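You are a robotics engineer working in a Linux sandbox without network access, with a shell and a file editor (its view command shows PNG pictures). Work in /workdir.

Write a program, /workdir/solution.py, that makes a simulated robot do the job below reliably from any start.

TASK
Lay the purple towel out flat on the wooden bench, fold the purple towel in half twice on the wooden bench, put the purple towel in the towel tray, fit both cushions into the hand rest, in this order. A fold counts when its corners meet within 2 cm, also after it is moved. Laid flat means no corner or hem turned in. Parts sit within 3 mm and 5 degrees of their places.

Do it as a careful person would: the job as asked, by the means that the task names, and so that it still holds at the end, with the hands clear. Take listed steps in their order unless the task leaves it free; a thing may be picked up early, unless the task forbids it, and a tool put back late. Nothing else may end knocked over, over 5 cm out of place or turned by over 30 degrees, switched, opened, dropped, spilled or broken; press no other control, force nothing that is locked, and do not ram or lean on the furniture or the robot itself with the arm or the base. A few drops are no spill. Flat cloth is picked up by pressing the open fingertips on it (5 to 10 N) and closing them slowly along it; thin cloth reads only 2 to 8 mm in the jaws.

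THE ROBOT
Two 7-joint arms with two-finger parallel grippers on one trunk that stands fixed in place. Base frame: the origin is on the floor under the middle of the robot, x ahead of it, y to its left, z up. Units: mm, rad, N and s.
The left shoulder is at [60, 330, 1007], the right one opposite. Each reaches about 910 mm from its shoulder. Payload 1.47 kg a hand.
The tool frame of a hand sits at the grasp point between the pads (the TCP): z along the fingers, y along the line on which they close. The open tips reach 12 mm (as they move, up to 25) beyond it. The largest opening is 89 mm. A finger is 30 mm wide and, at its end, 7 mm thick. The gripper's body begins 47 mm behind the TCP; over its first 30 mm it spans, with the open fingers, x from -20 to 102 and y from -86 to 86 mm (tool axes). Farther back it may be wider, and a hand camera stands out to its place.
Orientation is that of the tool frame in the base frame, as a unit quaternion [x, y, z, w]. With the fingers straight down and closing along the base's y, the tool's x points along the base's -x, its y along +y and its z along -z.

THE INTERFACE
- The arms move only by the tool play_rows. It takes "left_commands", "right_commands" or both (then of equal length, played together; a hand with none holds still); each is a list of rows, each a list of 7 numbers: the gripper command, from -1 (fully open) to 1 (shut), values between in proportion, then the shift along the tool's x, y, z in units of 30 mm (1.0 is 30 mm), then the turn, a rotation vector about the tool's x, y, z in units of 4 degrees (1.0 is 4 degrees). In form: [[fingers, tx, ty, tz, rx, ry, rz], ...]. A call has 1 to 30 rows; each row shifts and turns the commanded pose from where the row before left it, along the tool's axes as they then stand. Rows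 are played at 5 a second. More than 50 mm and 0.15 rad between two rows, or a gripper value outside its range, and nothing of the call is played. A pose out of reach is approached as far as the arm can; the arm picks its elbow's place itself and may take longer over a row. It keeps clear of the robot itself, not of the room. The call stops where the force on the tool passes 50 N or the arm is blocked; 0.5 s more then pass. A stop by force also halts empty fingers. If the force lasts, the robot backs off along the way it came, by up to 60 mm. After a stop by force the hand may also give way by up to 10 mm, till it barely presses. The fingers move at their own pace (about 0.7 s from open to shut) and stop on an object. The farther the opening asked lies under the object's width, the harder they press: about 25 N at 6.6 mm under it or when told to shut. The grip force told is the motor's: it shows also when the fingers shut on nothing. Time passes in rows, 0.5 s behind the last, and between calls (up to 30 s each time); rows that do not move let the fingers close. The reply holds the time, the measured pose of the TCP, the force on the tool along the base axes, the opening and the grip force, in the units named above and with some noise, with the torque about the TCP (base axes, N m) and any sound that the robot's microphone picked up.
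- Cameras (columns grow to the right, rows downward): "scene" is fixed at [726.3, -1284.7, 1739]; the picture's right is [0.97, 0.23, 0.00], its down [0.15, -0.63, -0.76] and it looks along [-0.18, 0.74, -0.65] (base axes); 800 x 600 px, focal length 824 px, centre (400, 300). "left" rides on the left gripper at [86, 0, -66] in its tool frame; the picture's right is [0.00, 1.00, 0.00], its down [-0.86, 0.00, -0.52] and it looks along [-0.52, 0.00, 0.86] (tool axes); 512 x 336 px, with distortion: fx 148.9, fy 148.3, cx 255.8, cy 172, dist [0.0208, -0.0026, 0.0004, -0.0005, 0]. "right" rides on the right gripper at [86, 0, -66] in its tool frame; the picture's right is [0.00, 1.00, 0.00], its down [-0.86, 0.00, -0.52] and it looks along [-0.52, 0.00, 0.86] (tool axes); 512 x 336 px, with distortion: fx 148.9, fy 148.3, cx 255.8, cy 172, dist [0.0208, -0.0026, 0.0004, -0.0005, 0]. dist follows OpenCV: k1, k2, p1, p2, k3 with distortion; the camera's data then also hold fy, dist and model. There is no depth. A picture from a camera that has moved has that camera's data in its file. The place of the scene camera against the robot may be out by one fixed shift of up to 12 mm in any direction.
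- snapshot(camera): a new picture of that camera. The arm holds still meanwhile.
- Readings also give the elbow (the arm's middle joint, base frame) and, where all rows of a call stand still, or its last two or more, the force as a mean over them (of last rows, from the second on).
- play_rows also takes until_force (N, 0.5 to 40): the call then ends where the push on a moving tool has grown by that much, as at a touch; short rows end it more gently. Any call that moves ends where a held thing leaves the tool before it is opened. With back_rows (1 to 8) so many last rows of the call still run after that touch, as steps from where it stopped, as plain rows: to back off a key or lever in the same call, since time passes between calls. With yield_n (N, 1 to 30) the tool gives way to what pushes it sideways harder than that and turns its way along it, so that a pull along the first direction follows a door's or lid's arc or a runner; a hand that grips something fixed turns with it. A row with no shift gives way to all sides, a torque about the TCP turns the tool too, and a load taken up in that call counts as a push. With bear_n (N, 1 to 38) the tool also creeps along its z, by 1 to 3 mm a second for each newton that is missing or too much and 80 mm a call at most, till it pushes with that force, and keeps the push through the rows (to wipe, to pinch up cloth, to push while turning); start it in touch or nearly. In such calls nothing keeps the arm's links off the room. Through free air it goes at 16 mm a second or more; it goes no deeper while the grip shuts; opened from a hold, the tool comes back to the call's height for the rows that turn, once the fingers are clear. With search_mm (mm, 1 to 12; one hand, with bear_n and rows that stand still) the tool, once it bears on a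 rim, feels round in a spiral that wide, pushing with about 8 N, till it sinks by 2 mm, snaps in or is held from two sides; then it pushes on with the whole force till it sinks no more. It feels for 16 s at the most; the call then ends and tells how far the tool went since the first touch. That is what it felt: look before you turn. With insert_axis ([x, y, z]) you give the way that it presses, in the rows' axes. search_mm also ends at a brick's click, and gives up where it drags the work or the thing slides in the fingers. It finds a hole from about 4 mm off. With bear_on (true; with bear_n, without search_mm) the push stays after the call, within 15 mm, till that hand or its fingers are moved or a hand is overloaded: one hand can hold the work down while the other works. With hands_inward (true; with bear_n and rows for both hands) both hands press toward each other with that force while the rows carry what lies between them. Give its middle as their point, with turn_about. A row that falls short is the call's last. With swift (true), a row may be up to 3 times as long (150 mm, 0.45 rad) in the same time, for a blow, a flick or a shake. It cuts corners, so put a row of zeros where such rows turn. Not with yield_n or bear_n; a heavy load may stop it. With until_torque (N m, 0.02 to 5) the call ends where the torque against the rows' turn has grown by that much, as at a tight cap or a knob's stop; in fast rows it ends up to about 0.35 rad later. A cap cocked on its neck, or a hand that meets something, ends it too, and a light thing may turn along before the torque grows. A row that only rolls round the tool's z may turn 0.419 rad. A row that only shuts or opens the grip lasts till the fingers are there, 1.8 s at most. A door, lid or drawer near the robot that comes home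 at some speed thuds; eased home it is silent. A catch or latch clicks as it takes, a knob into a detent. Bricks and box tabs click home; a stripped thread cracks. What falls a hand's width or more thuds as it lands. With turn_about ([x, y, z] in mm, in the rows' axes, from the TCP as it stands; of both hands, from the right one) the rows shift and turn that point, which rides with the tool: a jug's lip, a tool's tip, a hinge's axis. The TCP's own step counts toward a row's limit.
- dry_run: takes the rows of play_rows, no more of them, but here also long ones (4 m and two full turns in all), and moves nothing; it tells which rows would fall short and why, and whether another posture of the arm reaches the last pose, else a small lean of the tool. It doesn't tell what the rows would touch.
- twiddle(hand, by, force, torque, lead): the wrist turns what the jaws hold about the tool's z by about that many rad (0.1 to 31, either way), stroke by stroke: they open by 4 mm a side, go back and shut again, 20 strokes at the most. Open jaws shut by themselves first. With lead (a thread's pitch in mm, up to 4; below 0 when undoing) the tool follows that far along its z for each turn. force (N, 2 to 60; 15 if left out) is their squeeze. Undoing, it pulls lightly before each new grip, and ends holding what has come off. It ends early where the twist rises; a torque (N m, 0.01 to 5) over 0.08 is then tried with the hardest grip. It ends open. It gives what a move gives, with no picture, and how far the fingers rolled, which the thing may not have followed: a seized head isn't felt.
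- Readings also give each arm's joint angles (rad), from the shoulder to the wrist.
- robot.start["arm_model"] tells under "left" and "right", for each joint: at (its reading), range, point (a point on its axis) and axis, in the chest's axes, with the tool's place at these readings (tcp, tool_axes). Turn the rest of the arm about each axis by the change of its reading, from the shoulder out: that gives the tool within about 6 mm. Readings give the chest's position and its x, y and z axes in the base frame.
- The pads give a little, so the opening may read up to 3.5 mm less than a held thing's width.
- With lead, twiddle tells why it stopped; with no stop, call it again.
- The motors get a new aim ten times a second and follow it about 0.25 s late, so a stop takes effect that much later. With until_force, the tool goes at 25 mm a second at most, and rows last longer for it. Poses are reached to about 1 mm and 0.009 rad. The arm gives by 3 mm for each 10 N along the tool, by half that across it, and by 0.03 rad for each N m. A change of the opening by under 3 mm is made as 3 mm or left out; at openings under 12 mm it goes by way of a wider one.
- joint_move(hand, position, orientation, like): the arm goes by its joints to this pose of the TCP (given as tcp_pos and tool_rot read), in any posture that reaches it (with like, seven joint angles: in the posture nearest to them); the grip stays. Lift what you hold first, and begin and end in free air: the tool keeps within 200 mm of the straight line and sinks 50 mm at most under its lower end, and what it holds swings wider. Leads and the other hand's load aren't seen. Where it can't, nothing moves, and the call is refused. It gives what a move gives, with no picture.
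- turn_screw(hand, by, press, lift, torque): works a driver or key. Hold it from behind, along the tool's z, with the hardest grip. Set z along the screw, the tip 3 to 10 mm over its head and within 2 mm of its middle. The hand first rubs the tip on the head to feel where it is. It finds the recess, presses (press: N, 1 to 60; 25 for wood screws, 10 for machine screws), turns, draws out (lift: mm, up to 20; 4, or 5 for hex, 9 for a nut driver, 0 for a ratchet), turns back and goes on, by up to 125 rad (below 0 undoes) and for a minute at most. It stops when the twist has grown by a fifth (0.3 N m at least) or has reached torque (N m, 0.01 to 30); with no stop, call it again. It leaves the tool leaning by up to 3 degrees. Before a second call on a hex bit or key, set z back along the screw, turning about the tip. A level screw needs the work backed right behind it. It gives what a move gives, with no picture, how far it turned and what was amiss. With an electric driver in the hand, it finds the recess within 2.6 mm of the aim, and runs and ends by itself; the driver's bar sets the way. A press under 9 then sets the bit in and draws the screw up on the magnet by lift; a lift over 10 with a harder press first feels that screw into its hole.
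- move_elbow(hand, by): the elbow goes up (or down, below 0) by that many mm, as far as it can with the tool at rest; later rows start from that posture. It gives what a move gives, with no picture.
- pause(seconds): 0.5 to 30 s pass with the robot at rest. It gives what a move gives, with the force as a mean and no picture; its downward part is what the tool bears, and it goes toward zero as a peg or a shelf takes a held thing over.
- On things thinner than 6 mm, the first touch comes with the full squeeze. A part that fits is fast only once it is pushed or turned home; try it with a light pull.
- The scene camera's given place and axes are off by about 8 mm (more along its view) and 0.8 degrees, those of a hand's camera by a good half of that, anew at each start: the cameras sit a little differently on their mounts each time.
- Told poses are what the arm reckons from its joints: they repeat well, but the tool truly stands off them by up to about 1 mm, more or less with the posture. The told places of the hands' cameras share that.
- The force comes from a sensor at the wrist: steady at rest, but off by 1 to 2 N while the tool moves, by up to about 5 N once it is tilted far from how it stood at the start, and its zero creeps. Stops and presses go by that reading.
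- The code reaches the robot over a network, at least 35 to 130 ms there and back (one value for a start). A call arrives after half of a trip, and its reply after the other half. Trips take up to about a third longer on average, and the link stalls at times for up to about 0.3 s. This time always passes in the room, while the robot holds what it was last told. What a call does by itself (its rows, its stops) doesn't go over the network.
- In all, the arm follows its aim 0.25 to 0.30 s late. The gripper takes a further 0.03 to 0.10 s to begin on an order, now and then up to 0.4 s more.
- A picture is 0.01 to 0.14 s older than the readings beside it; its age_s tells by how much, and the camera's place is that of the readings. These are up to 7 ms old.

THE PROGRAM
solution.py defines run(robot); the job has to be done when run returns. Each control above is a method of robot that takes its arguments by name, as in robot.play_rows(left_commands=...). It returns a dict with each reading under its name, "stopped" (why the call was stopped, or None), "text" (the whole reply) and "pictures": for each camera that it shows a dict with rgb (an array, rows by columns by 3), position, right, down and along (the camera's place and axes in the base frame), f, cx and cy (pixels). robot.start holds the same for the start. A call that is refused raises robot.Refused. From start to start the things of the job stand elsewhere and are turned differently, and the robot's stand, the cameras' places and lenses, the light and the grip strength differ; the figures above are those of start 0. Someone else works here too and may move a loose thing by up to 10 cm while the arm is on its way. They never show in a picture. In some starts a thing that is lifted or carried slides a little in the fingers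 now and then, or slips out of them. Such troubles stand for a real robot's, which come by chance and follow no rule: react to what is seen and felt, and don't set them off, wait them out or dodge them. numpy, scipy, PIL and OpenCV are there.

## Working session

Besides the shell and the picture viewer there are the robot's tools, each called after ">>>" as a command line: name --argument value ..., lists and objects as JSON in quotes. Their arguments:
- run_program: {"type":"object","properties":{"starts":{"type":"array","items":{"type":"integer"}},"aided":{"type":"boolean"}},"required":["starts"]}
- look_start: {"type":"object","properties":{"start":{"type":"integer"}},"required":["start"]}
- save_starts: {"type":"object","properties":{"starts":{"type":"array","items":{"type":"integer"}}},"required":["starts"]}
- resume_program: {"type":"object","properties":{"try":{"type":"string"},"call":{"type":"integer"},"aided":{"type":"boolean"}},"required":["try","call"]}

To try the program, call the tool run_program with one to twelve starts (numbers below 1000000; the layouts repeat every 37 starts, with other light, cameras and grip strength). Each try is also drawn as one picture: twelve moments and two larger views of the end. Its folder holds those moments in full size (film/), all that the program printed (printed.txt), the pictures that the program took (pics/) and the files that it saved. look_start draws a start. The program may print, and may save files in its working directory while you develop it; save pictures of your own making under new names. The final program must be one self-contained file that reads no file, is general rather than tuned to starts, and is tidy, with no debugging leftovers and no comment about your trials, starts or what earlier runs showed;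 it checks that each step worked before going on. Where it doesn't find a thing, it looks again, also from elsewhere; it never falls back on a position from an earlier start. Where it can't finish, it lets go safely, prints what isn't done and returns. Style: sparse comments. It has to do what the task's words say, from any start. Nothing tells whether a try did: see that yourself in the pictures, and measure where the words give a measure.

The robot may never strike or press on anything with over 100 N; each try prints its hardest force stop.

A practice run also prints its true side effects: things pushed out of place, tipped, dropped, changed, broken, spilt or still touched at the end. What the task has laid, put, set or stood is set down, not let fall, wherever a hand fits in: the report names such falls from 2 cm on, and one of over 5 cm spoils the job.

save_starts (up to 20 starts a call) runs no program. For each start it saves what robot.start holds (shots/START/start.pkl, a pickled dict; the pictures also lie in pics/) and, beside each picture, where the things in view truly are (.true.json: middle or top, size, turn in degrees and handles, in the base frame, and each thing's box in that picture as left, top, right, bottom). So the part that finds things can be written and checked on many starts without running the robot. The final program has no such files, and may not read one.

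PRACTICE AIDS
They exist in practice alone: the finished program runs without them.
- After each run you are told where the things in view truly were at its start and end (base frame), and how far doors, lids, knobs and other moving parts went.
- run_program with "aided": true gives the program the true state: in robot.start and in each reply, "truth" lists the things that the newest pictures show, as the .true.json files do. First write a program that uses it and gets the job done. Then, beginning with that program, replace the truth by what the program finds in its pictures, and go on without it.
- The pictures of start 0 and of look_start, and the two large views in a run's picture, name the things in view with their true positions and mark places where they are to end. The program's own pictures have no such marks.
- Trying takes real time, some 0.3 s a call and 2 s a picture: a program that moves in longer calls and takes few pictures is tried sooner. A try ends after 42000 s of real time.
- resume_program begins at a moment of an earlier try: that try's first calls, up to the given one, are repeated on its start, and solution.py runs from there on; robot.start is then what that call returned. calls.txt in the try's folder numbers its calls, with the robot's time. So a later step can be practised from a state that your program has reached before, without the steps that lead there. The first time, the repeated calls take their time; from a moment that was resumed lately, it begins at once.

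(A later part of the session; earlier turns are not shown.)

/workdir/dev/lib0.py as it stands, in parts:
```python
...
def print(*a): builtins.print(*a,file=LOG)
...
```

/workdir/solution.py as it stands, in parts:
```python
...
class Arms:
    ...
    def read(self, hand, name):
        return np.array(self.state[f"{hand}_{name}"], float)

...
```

View /tmp/m115.png

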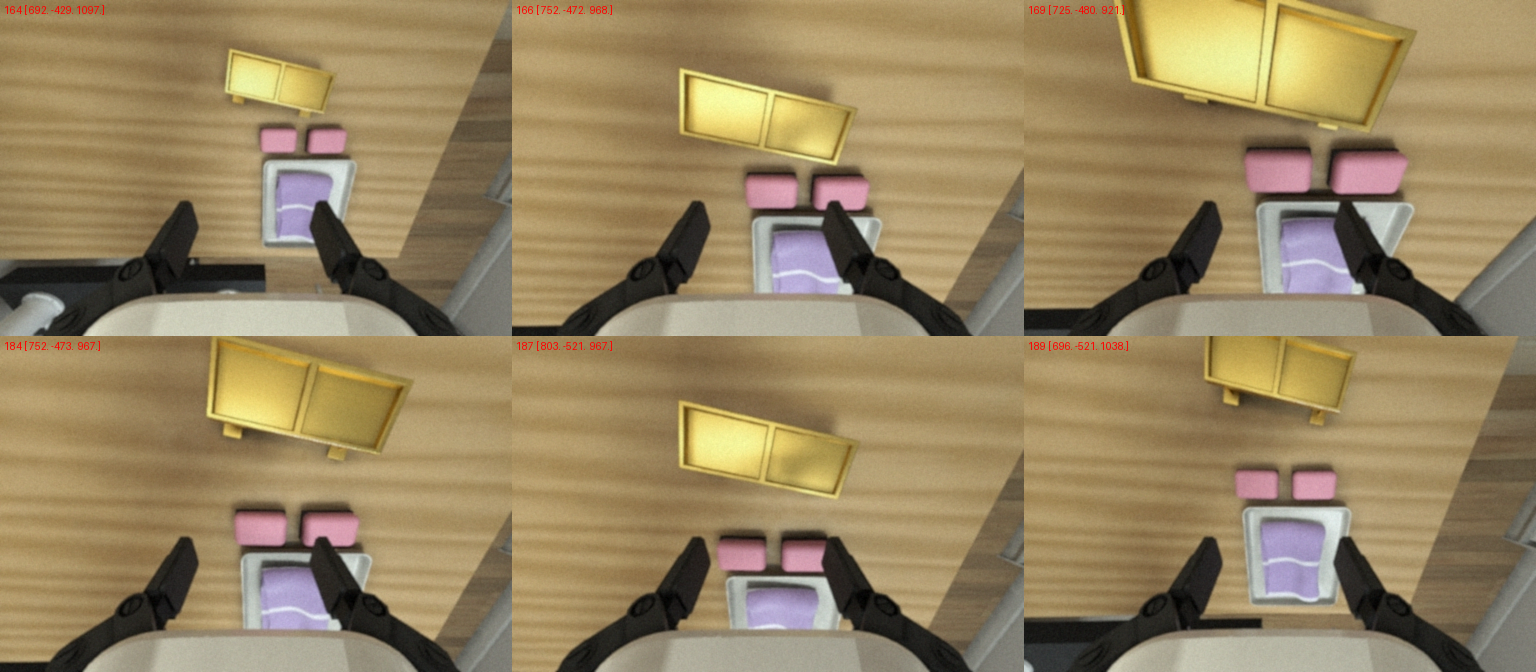

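View /tmp/ends64.png

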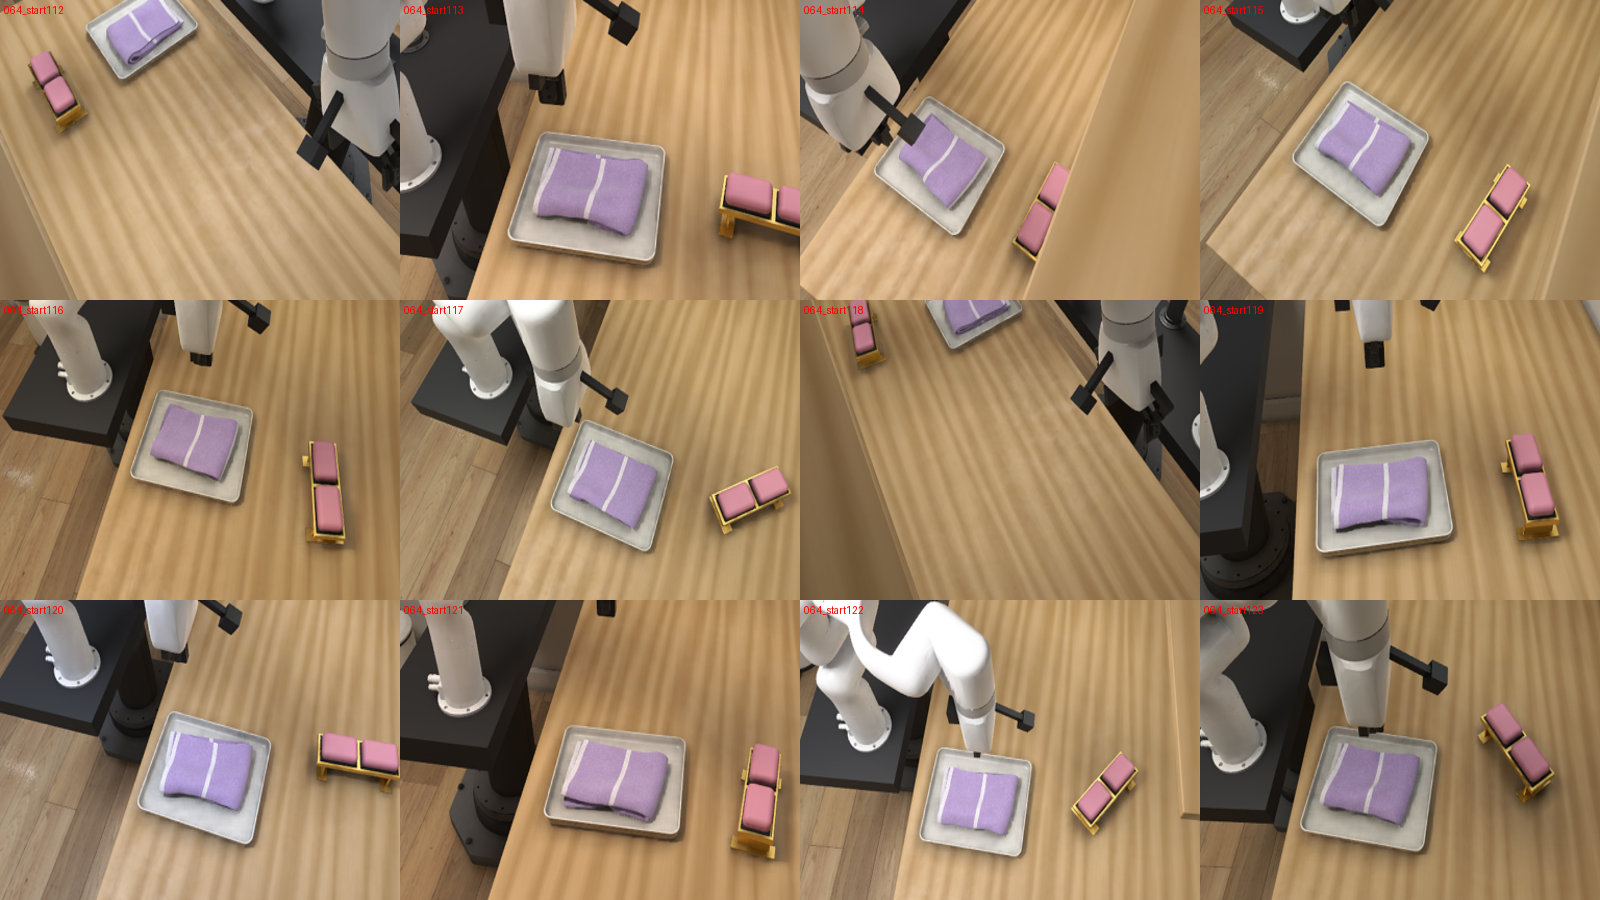

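```bash
cd /workdir; cmp solution.py runs/064_start112/solution.py && echo same; grep -n '^import\|^from\|POCKET_STEP =\|POCKET_STEP,\|print(' solution.py; grep -n '#' solution.py | cut -c1-150; grep -n -i 'start [0-9]\|trial\|debug\|truth\|pickle\|imwrite\|\.save(\|open(' solution.py; python3 - <<'E'
import ast,re
s=open('/workdir/solution.py').read(); t=ast.parse(s)
names=[n.name for n in ast.walk(t) if isinstance(n,(ast.FunctionDef,ast.ClassDef))]
names+=[x.id for n in t.body if isinstance(n,ast.Assign) for tg in n.targets for x in ast.walk(tg) if isinstance(x,ast.Name)]
names+=[a.asname or a.name for n in t.body if isinstance(n,(ast.Import,ast.ImportFrom)) for a in n.names]
print('unused:',[n for n in set(names) if len(re.findall(r'\b%s\b'%n,s))<2])
E
```

```text
same
2:from copy import copy
3:from itertools import combinations, product
5:import cv2
6:import numpy as np
7:from scipy import ndimage
8:from scipy.optimize import least_squares
9:from scipy.spatial.transform import Rotation
19:POCKET, POCKET_STEP, PAD_LEVEL = np.array([85.5, 56.5]), 46.0, 25.0
311:    pockets = [(-4 * light, (side * POCKET_STEP, 0), POCKET / 2) for side in (-1, 1)]
1444:                       for step in (-POCKET_STEP, POCKET_STEP)]
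1475:        print(f"Stopped ({reason}): {', and '.join(undone)}.")
16:# From a short hem to its first stripe, at the plain end and at the end with the white band.
22:# Outline of one open finger in the tool frame: two ends, outward side, number of probes.
960:            # The towel is laid aslant, so that both hands can get at a long hem next.
987:        # A hem held by one corner only is drawn toward that corner, so that its loose end trails out.
998:            # The lower hem is brushed over the bench, so that it can't tuck under again.
1080:# For no, one and two folds: the outline's size, its leeway, how far it may stray from straight, and the least fill.
1123:        # The second fold stops a little short of the hem, so that the lower half still shows for the check.
1179:            # The next fold pushes the upper layer out at its end, so that layer is laid a little to the right.
1195:            # How much cloth the pinch has taken up varies; the first stripe behind it tells.
1199:            # Setting two layers down anew shifts them against each other, so a small error is left alone.
1214:        # The outer finger rises a little on its way, so that the lower crease rides up into the jaws as well.
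1226:            # The layers stay put as long as the bend at the fingertips stays the same.
1260:                # A towel that lies over the rim hides the tray's outline.
1268:            # A layer that stops well short of the long hem shows only farther in, and a small step hardly at all.
1382:            # Leaning fingers push the cushion ahead a little as they shut.
266:            trials, score = best + grid * step * (1, 1, 0.7), 0
269:                inner, outer = (plan.at(layer, trials[:, None, :2] + turned(rim, trials[:, 2:])) for rim in rims)
271:            best = trials[np.argmax(score - 1e-4 * norm(grid))]
unused: ['to_plane']
```

```bash
cd /workdir; grep -n 'to_plane' -B3 -A8 solution.py; grep -n to_plane src/* dev/*.py | head; sed -n 1,260p solution.py
```

```text
103-        bent = [u * gain + 2 * p1 * u * v + p2 * (r + 2 * u * u), v * gain + p1 * (r + 2 * v * v) + 2 * p2 * u * v]
104-        return np.stack(bent, -1) * self.focal + self.centre
105-
106:    def to_plane(self, uv, z):
107-        q = ((np.asarray(uv, float) - self.centre) / self.focal).reshape(-1, 1, 2)
108-        q = cv2.undistortPoints(q, np.eye(3), self.dist).reshape(np.shape(uv))
109-        d = raised(q, 1.0) @ self.axes.T
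110-        return (self.place + d * ((z - self.place[2]) / np.minimum(d[..., 2:], -1e-3)))[..., :2]
111-
112-    def inside(self, uv, margin=1):
113-        h, w = self.rgb.shape[:2]
114-        return (uv >= margin).all(-1) & (uv[..., 0] < w - 1 - margin) & (uv[..., 1] < h - 1 - margin)
src/a_vision.py:106:    def to_plane(self, uv, z):
"""Flatten a towel, fold it twice, put it in its tray, then seat two cushions in a hand rest."""
from copy import copy
from itertools import combinations, product

import cv2
import numpy as np
from scipy import ndimage
from scipy.optimize import least_squares
from scipy.spatial.transform import Rotation

HANDS = ("left", "right")
SHOULDER = {"left": np.array([60.0, 330, 1007]), "right": np.array([60.0, -330, 1007])}
SIDE = {"left": 1, "right": -1}
OPEN = 89.0
LONG, SHORT, DIAGONAL = 400.0, 280.0, 488.0
# From a short hem to its first stripe, at the plain end and at the end with the white band.
FIRST_STRIPE = (90, 99)
TRAY, REST, CUSHION = np.array([[270.0, 220, 22], [188, 65, 58], [81, 53, 33]])
POCKET, POCKET_STEP, PAD_LEVEL = np.array([85.5, 56.5]), 46.0, 25.0
LENS = np.array([86.4, 0.0, -67.0])
LENS_AXES = np.array([[0, 1, 0], [-0.8558, 0, -0.5173], [-0.5173, 0, 0.8558]]).T
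# Outline of one open finger in the tool frame: two ends, outward side, number of probes.
FINGER_EDGES = [
    ((15.07, -46.5, 11.5), (15.07, -50.0, 11.5), (0, 0, 1), 3),
    ((11.0, -44.53, 11.63), (-11.0, -44.53, 11.63), (0, 1, 0), 8),
    ((-14.21, -44.48, 8.0), (-14.21, -44.48, -20.0), (0, 1, 0), 8),
    ((16.03, -51.33, 10.0), (16.03, -51.33, -1.0), (0, -1, 0), 6),
    ((8.27, -58.14, -6.0), (8.27, -58.14, -17.0), (0, -1, 0), 6),
    ((8.53, -63.31, -32.98), (8.62, -71.05, -40.89), (0, -1, 1), 8),
]
OUTLINE_BIAS = np.array([0, -0.2, 2.2, 0.6, -0.1, 0])


def unit(v):
    v = np.asarray(v, float)
    return v / np.maximum(np.linalg.norm(v, axis=-1, keepdims=True), 1e-9)


def norm(v):
    return np.linalg.norm(v, axis=-1)


def ray(degrees):
    a = np.radians(degrees)
    return np.stack([np.cos(a), np.sin(a)], -1)


def bearing(v):
    v = np.asarray(v, float)
    return np.degrees(np.arctan2(v[..., 1], v[..., 0]))


def wrap(degrees, period=360):
    return (degrees + period / 2) % period - period / 2


def across(v):
    v = np.asarray(v, float)
    return np.stack([-v[..., 1], v[..., 0]], -1)


def turned(v, degrees):
    return v[..., :1] * ray(degrees) + v[..., 1:] * ray(np.add(degrees, 90))


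def raised(xy, z):
    xy = np.asarray(xy, float)[..., :2]
    return np.concatenate([xy, np.broadcast_to(z, xy.shape[:-1])[..., None]], -1)


def disc(radius):
    return cv2.getStructuringElement(cv2.MORPH_ELLIPSE, (2 * radius + 1,) * 2)


def sample(image, uv):
    at = [uv[..., 1], uv[..., 0]]
    if image.ndim == 2:
        return ndimage.map_coordinates(image, at, order=1, mode="nearest")
    return np.stack([sample(image[..., k], uv) for k in range(image.shape[2])], -1)


class View:
    """A picture with its camera; mount is the hand camera's offset (mm, centiradians)."""

    def __init__(self, picture, mount=None):
        self.rgb = picture["rgb"].astype(np.float32)
        self.focal = np.array([picture["f"], picture.get("fy", picture["f"])])
        self.centre = np.array([picture["cx"], picture["cy"]])
        self.dist = np.array(picture.get("dist", np.zeros(5)), float)
        self.axes = np.array([picture[k] for k in ("right", "down", "along")], float).T
        self.place = np.array(picture["position"], float)
        if mount is not None:
            self.place = self.place + self.axes @ mount[:3]
            self.axes = self.axes @ Rotation.from_rotvec(mount[3:] / 100).as_matrix()

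    def project(self, points):
        q = (points - self.place) @ self.axes
        depth = np.maximum(q[..., 2], 1e-3)
        u, v = np.clip(q[..., 0] / depth, -2.5, 2.5), np.clip(q[..., 1] / depth, -2.5, 2.5)
        k1, k2, p1, p2, k3 = self.dist
        r = u * u + v * v
        gain = 1 + r * (k1 + r * (k2 + r * k3))
        bent = [u * gain + 2 * p1 * u * v + p2 * (r + 2 * u * u), v * gain + p1 * (r + 2 * v * v) + 2 * p2 * u * v]
        return np.stack(bent, -1) * self.focal + self.centre

    def to_plane(self, uv, z):
        q = ((np.asarray(uv, float) - self.centre) / self.focal).reshape(-1, 1, 2)
        q = cv2.undistortPoints(q, np.eye(3), self.dist).reshape(np.shape(uv))
        d = raised(q, 1.0) @ self.axes.T
        return (self.place + d * ((z - self.place[2]) / np.minimum(d[..., 2:], -1e-3)))[..., :2]

    def inside(self, uv, margin=1):
        h, w = self.rgb.shape[:2]
        return (uv >= margin).all(-1) & (uv[..., 0] < w - 1 - margin) & (uv[..., 1] < h - 1 - margin)


def finger_probes():
    rows = []
    for a, b, out, count in FINGER_EDGES:
        for mirror in ((1, 1, 1), (1, -1, 1)):
            for p in np.linspace(a, b, count):
                rows.append(np.array([p, unit(np.subtract(b, a)), out]) * mirror)
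    return np.moveaxis(np.array(rows), 1, 0)


def edge_normals(view, points, along, out):
    uv = view.project(points)
    n = unit(across(view.project(points + 0.1 * along) - uv))
    return uv, n * np.sign((n * (view.project(points + 0.1 * out) - uv)).sum(-1))[..., None]


def strongest_rise(image, uv, n, span):
    """Place and size of the steepest rise of image along each normal."""
    steps = np.arange(-span - 1, span + 1.01, 0.25)
    profile = sample(image, uv[:, None] + steps[:, None] * n[:, None])
    rise = profile[:, 8:] - profile[:, :-8]
    best = rise.argmax(1)
    j, i = np.clip(best, 2, rise.shape[1] - 3), np.arange(len(uv))
    a, b, c = rise[i, j - 2], rise[i, j], rise[i, j + 2]
    shift = steps[j + 4] + 0.5 * np.clip(0.5 * (a - c) / np.minimum(a - 2 * b + c, -1e-6), -1, 1)
    return uv + shift[:, None] * n, np.where(best == j, b, 0)


def calibrate(picture):
    """Mount offset of a hand camera from the outline of its open fingers."""
    own = dict(picture, position=LENS, right=LENS_AXES[:, 0], down=LENS_AXES[:, 1], along=LENS_AXES[:, 2])
    points, along, out = finger_probes()
    view = View(own)
    light = np.clip((cv2.GaussianBlur(view.rgb.max(2), (0, 0), 1.0) - 55) / 40, 0, 1)
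    grey = cv2.GaussianBlur(view.rgb.mean(2), (0, 0), 0.7)
    _, n = edge_normals(view, points, along, out)
    side = np.arange(-10, 10.1, 1.25)
    shifts = np.stack(np.meshgrid(side, side, np.arange(-18, 18.1, 2)), -1).reshape(-1, 3)
    uv = view.project(points - (shifts @ LENS_AXES.T)[:, None])
    score = (sample(light, uv + 2.5 * n) - sample(light, uv - 2.5 * n)).mean(1)
    mount = np.r_[shifts[score.argmax()], 0, 0, 0]
    for span in (4, 3, 2):
        uv, n = edge_normals(View(own, mount), points, along, out)
        found, rise = strongest_rise(grey, uv, n, span)
        good = (rise > 15) & view.inside(uv, 3)

        def misfit(m):
            off = ((View(own, m).project(points) - found) * n).sum(1)
            return np.r_[off[good] / 0.25, m[:3] / 5, m[3:] / 0.5]

        mount = least_squares(misfit, mount, loss="soft_l1").x
    return mount - OUTLINE_BIAS


class Plan:
    """A view flattened onto a level plane. Rows run along x, columns along y."""

    def __init__(self, view, low, high, z, cell=1.0):
        self.low, self.cell, self.z = np.array(low, float), cell, z
        axes = [np.arange(a, b, cell) for a, b in zip(low, high)]
        self.xy = np.stack(np.meshgrid(*axes, indexing="ij"), -1)
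        uv = view.project(raised(self.xy, z)).astype(np.float32)
        self.seen = view.inside(uv)
        self.rgb = cv2.remap(cv2.GaussianBlur(view.rgb, (0, 0), 0.6), uv, None, cv2.INTER_LINEAR)
        log = np.log(self.rgb + 8)
        self.light = log[..., 1]
        tint = log[..., [2, 0]] - log[..., 1:2] - wood_tint(view)
        self.blue, self.red = tint[..., 0], tint[..., 1]
        lit = self.seen & (self.rgb.max(2) > 45)
        self.wood = lit & (np.abs(self.blue) < 0.11) & (np.abs(self.red) < 0.08)
        self.purple = lit & (self.blue > 0.42) & (self.red < 0.06) & (self.red > -0.16)
        self.pink = lit & (self.blue > 0.22) & (self.red > 0.09)
        self.grey = lit & (np.abs(self.blue - 0.29) < 0.12) & (self.red < -0.09)
        self.gold = lit & (self.blue < -0.11)
        self.glint = lit & (self.rgb[..., 1] > 225) & (self.rgb[..., 2] < 215)

    def at(self, layer, xy):
        return sample(layer.astype(np.float32), ((np.asarray(xy) - self.low) / self.cell)[..., ::-1])

    def outline(self, mask):
        """Anticlockwise outline of the largest blob, a point a millimetre."""
        found, _ = cv2.findContours(mask.astype(np.uint8), cv2.RETR_EXTERNAL, cv2.CHAIN_APPROX_NONE)
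        line = max(found, key=cv2.contourArea)[:, 0, ::-1] * self.cell + self.low
        line = ndimage.gaussian_filter1d(line, 1.2, axis=0, mode="wrap")
        if cv2.contourArea(line.astype(np.float32), True) < 0:
            line = line[::-1]
        line = np.vstack([line, line[:1]])
        arc = np.r_[0, np.cumsum(norm(np.diff(line, axis=0)))]
        return np.stack([np.interp(np.arange(0, arc[-1], 1.0), arc, c) for c in line.T], -1)


def wood_tint(view):
    log = np.log(cv2.blur(view.rgb, (3, 3))[::3, ::3].reshape(-1, 3) + 8)
    tint = log[:, [2, 0]] - log[:, 1:2]
    mode = np.array([-0.34, 0.2])
    for radius in (0.18, 0.1, 0.06, 0.05):
        near = tint[(norm(tint - mode) < radius) & (log[:, 1] > 4)]
        if len(near) > 50:
            mode = np.median(near, 0)
    return mode


def blobs(mask, least):
    """Masks of the connected parts with at least so many cells, largest first."""
    count, labels, stats, _ = cv2.connectedComponentsWithStats(mask.astype(np.uint8))
    order = sorted(range(1, count), key=lambda k: -stats[k, cv2.CC_STAT_AREA])
    return [labels == k for k in order if stats[k, cv2.CC_STAT_AREA] >= least]


def opened(mask, radius):
    return cv2.morphologyEx(mask.astype(np.uint8), cv2.MORPH_OPEN, disc(radius)) > 0


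def closed(mask, radius):
    return cv2.morphologyEx(mask.astype(np.uint8), cv2.MORPH_CLOSE, disc(radius)) > 0


def grown(mask, radius):
    return cv2.dilate(mask.astype(np.uint8), disc(radius)) > 0


def fit_line(points):
    """Middle, direction (first to last point) and scatter of points along a line."""
    middle = points.mean(0)
    _, spread, axes = np.linalg.svd(points - middle, full_matrices=False)
    return middle, axes[0] * np.sign(axes[0] @ (points[-1] - points[0]) + 1e-9), spread[1] / len(points) ** 0.5


def crossing(p, d, q, e):
    return p + d * ((q - p) @ across(e)) / (d @ across(e))


class Box:
    """A thing with a rectangular outline; turn is the bearing of its long side, fit how plain that outline was."""

    def __init__(self, middle, turn, size, height, fit=0.0):
        self.middle, self.turn, self.size, self.height, self.fit = np.array(middle), turn, np.array(size), height, fit

    def own(self, xy):
        return turned(xy - self.middle, -self.turn)

    def gap(self, xy):
        return norm(np.maximum(np.abs(self.own(xy)) - self.size / 2, 0))

    def settled(self, plan, rectangles):
```

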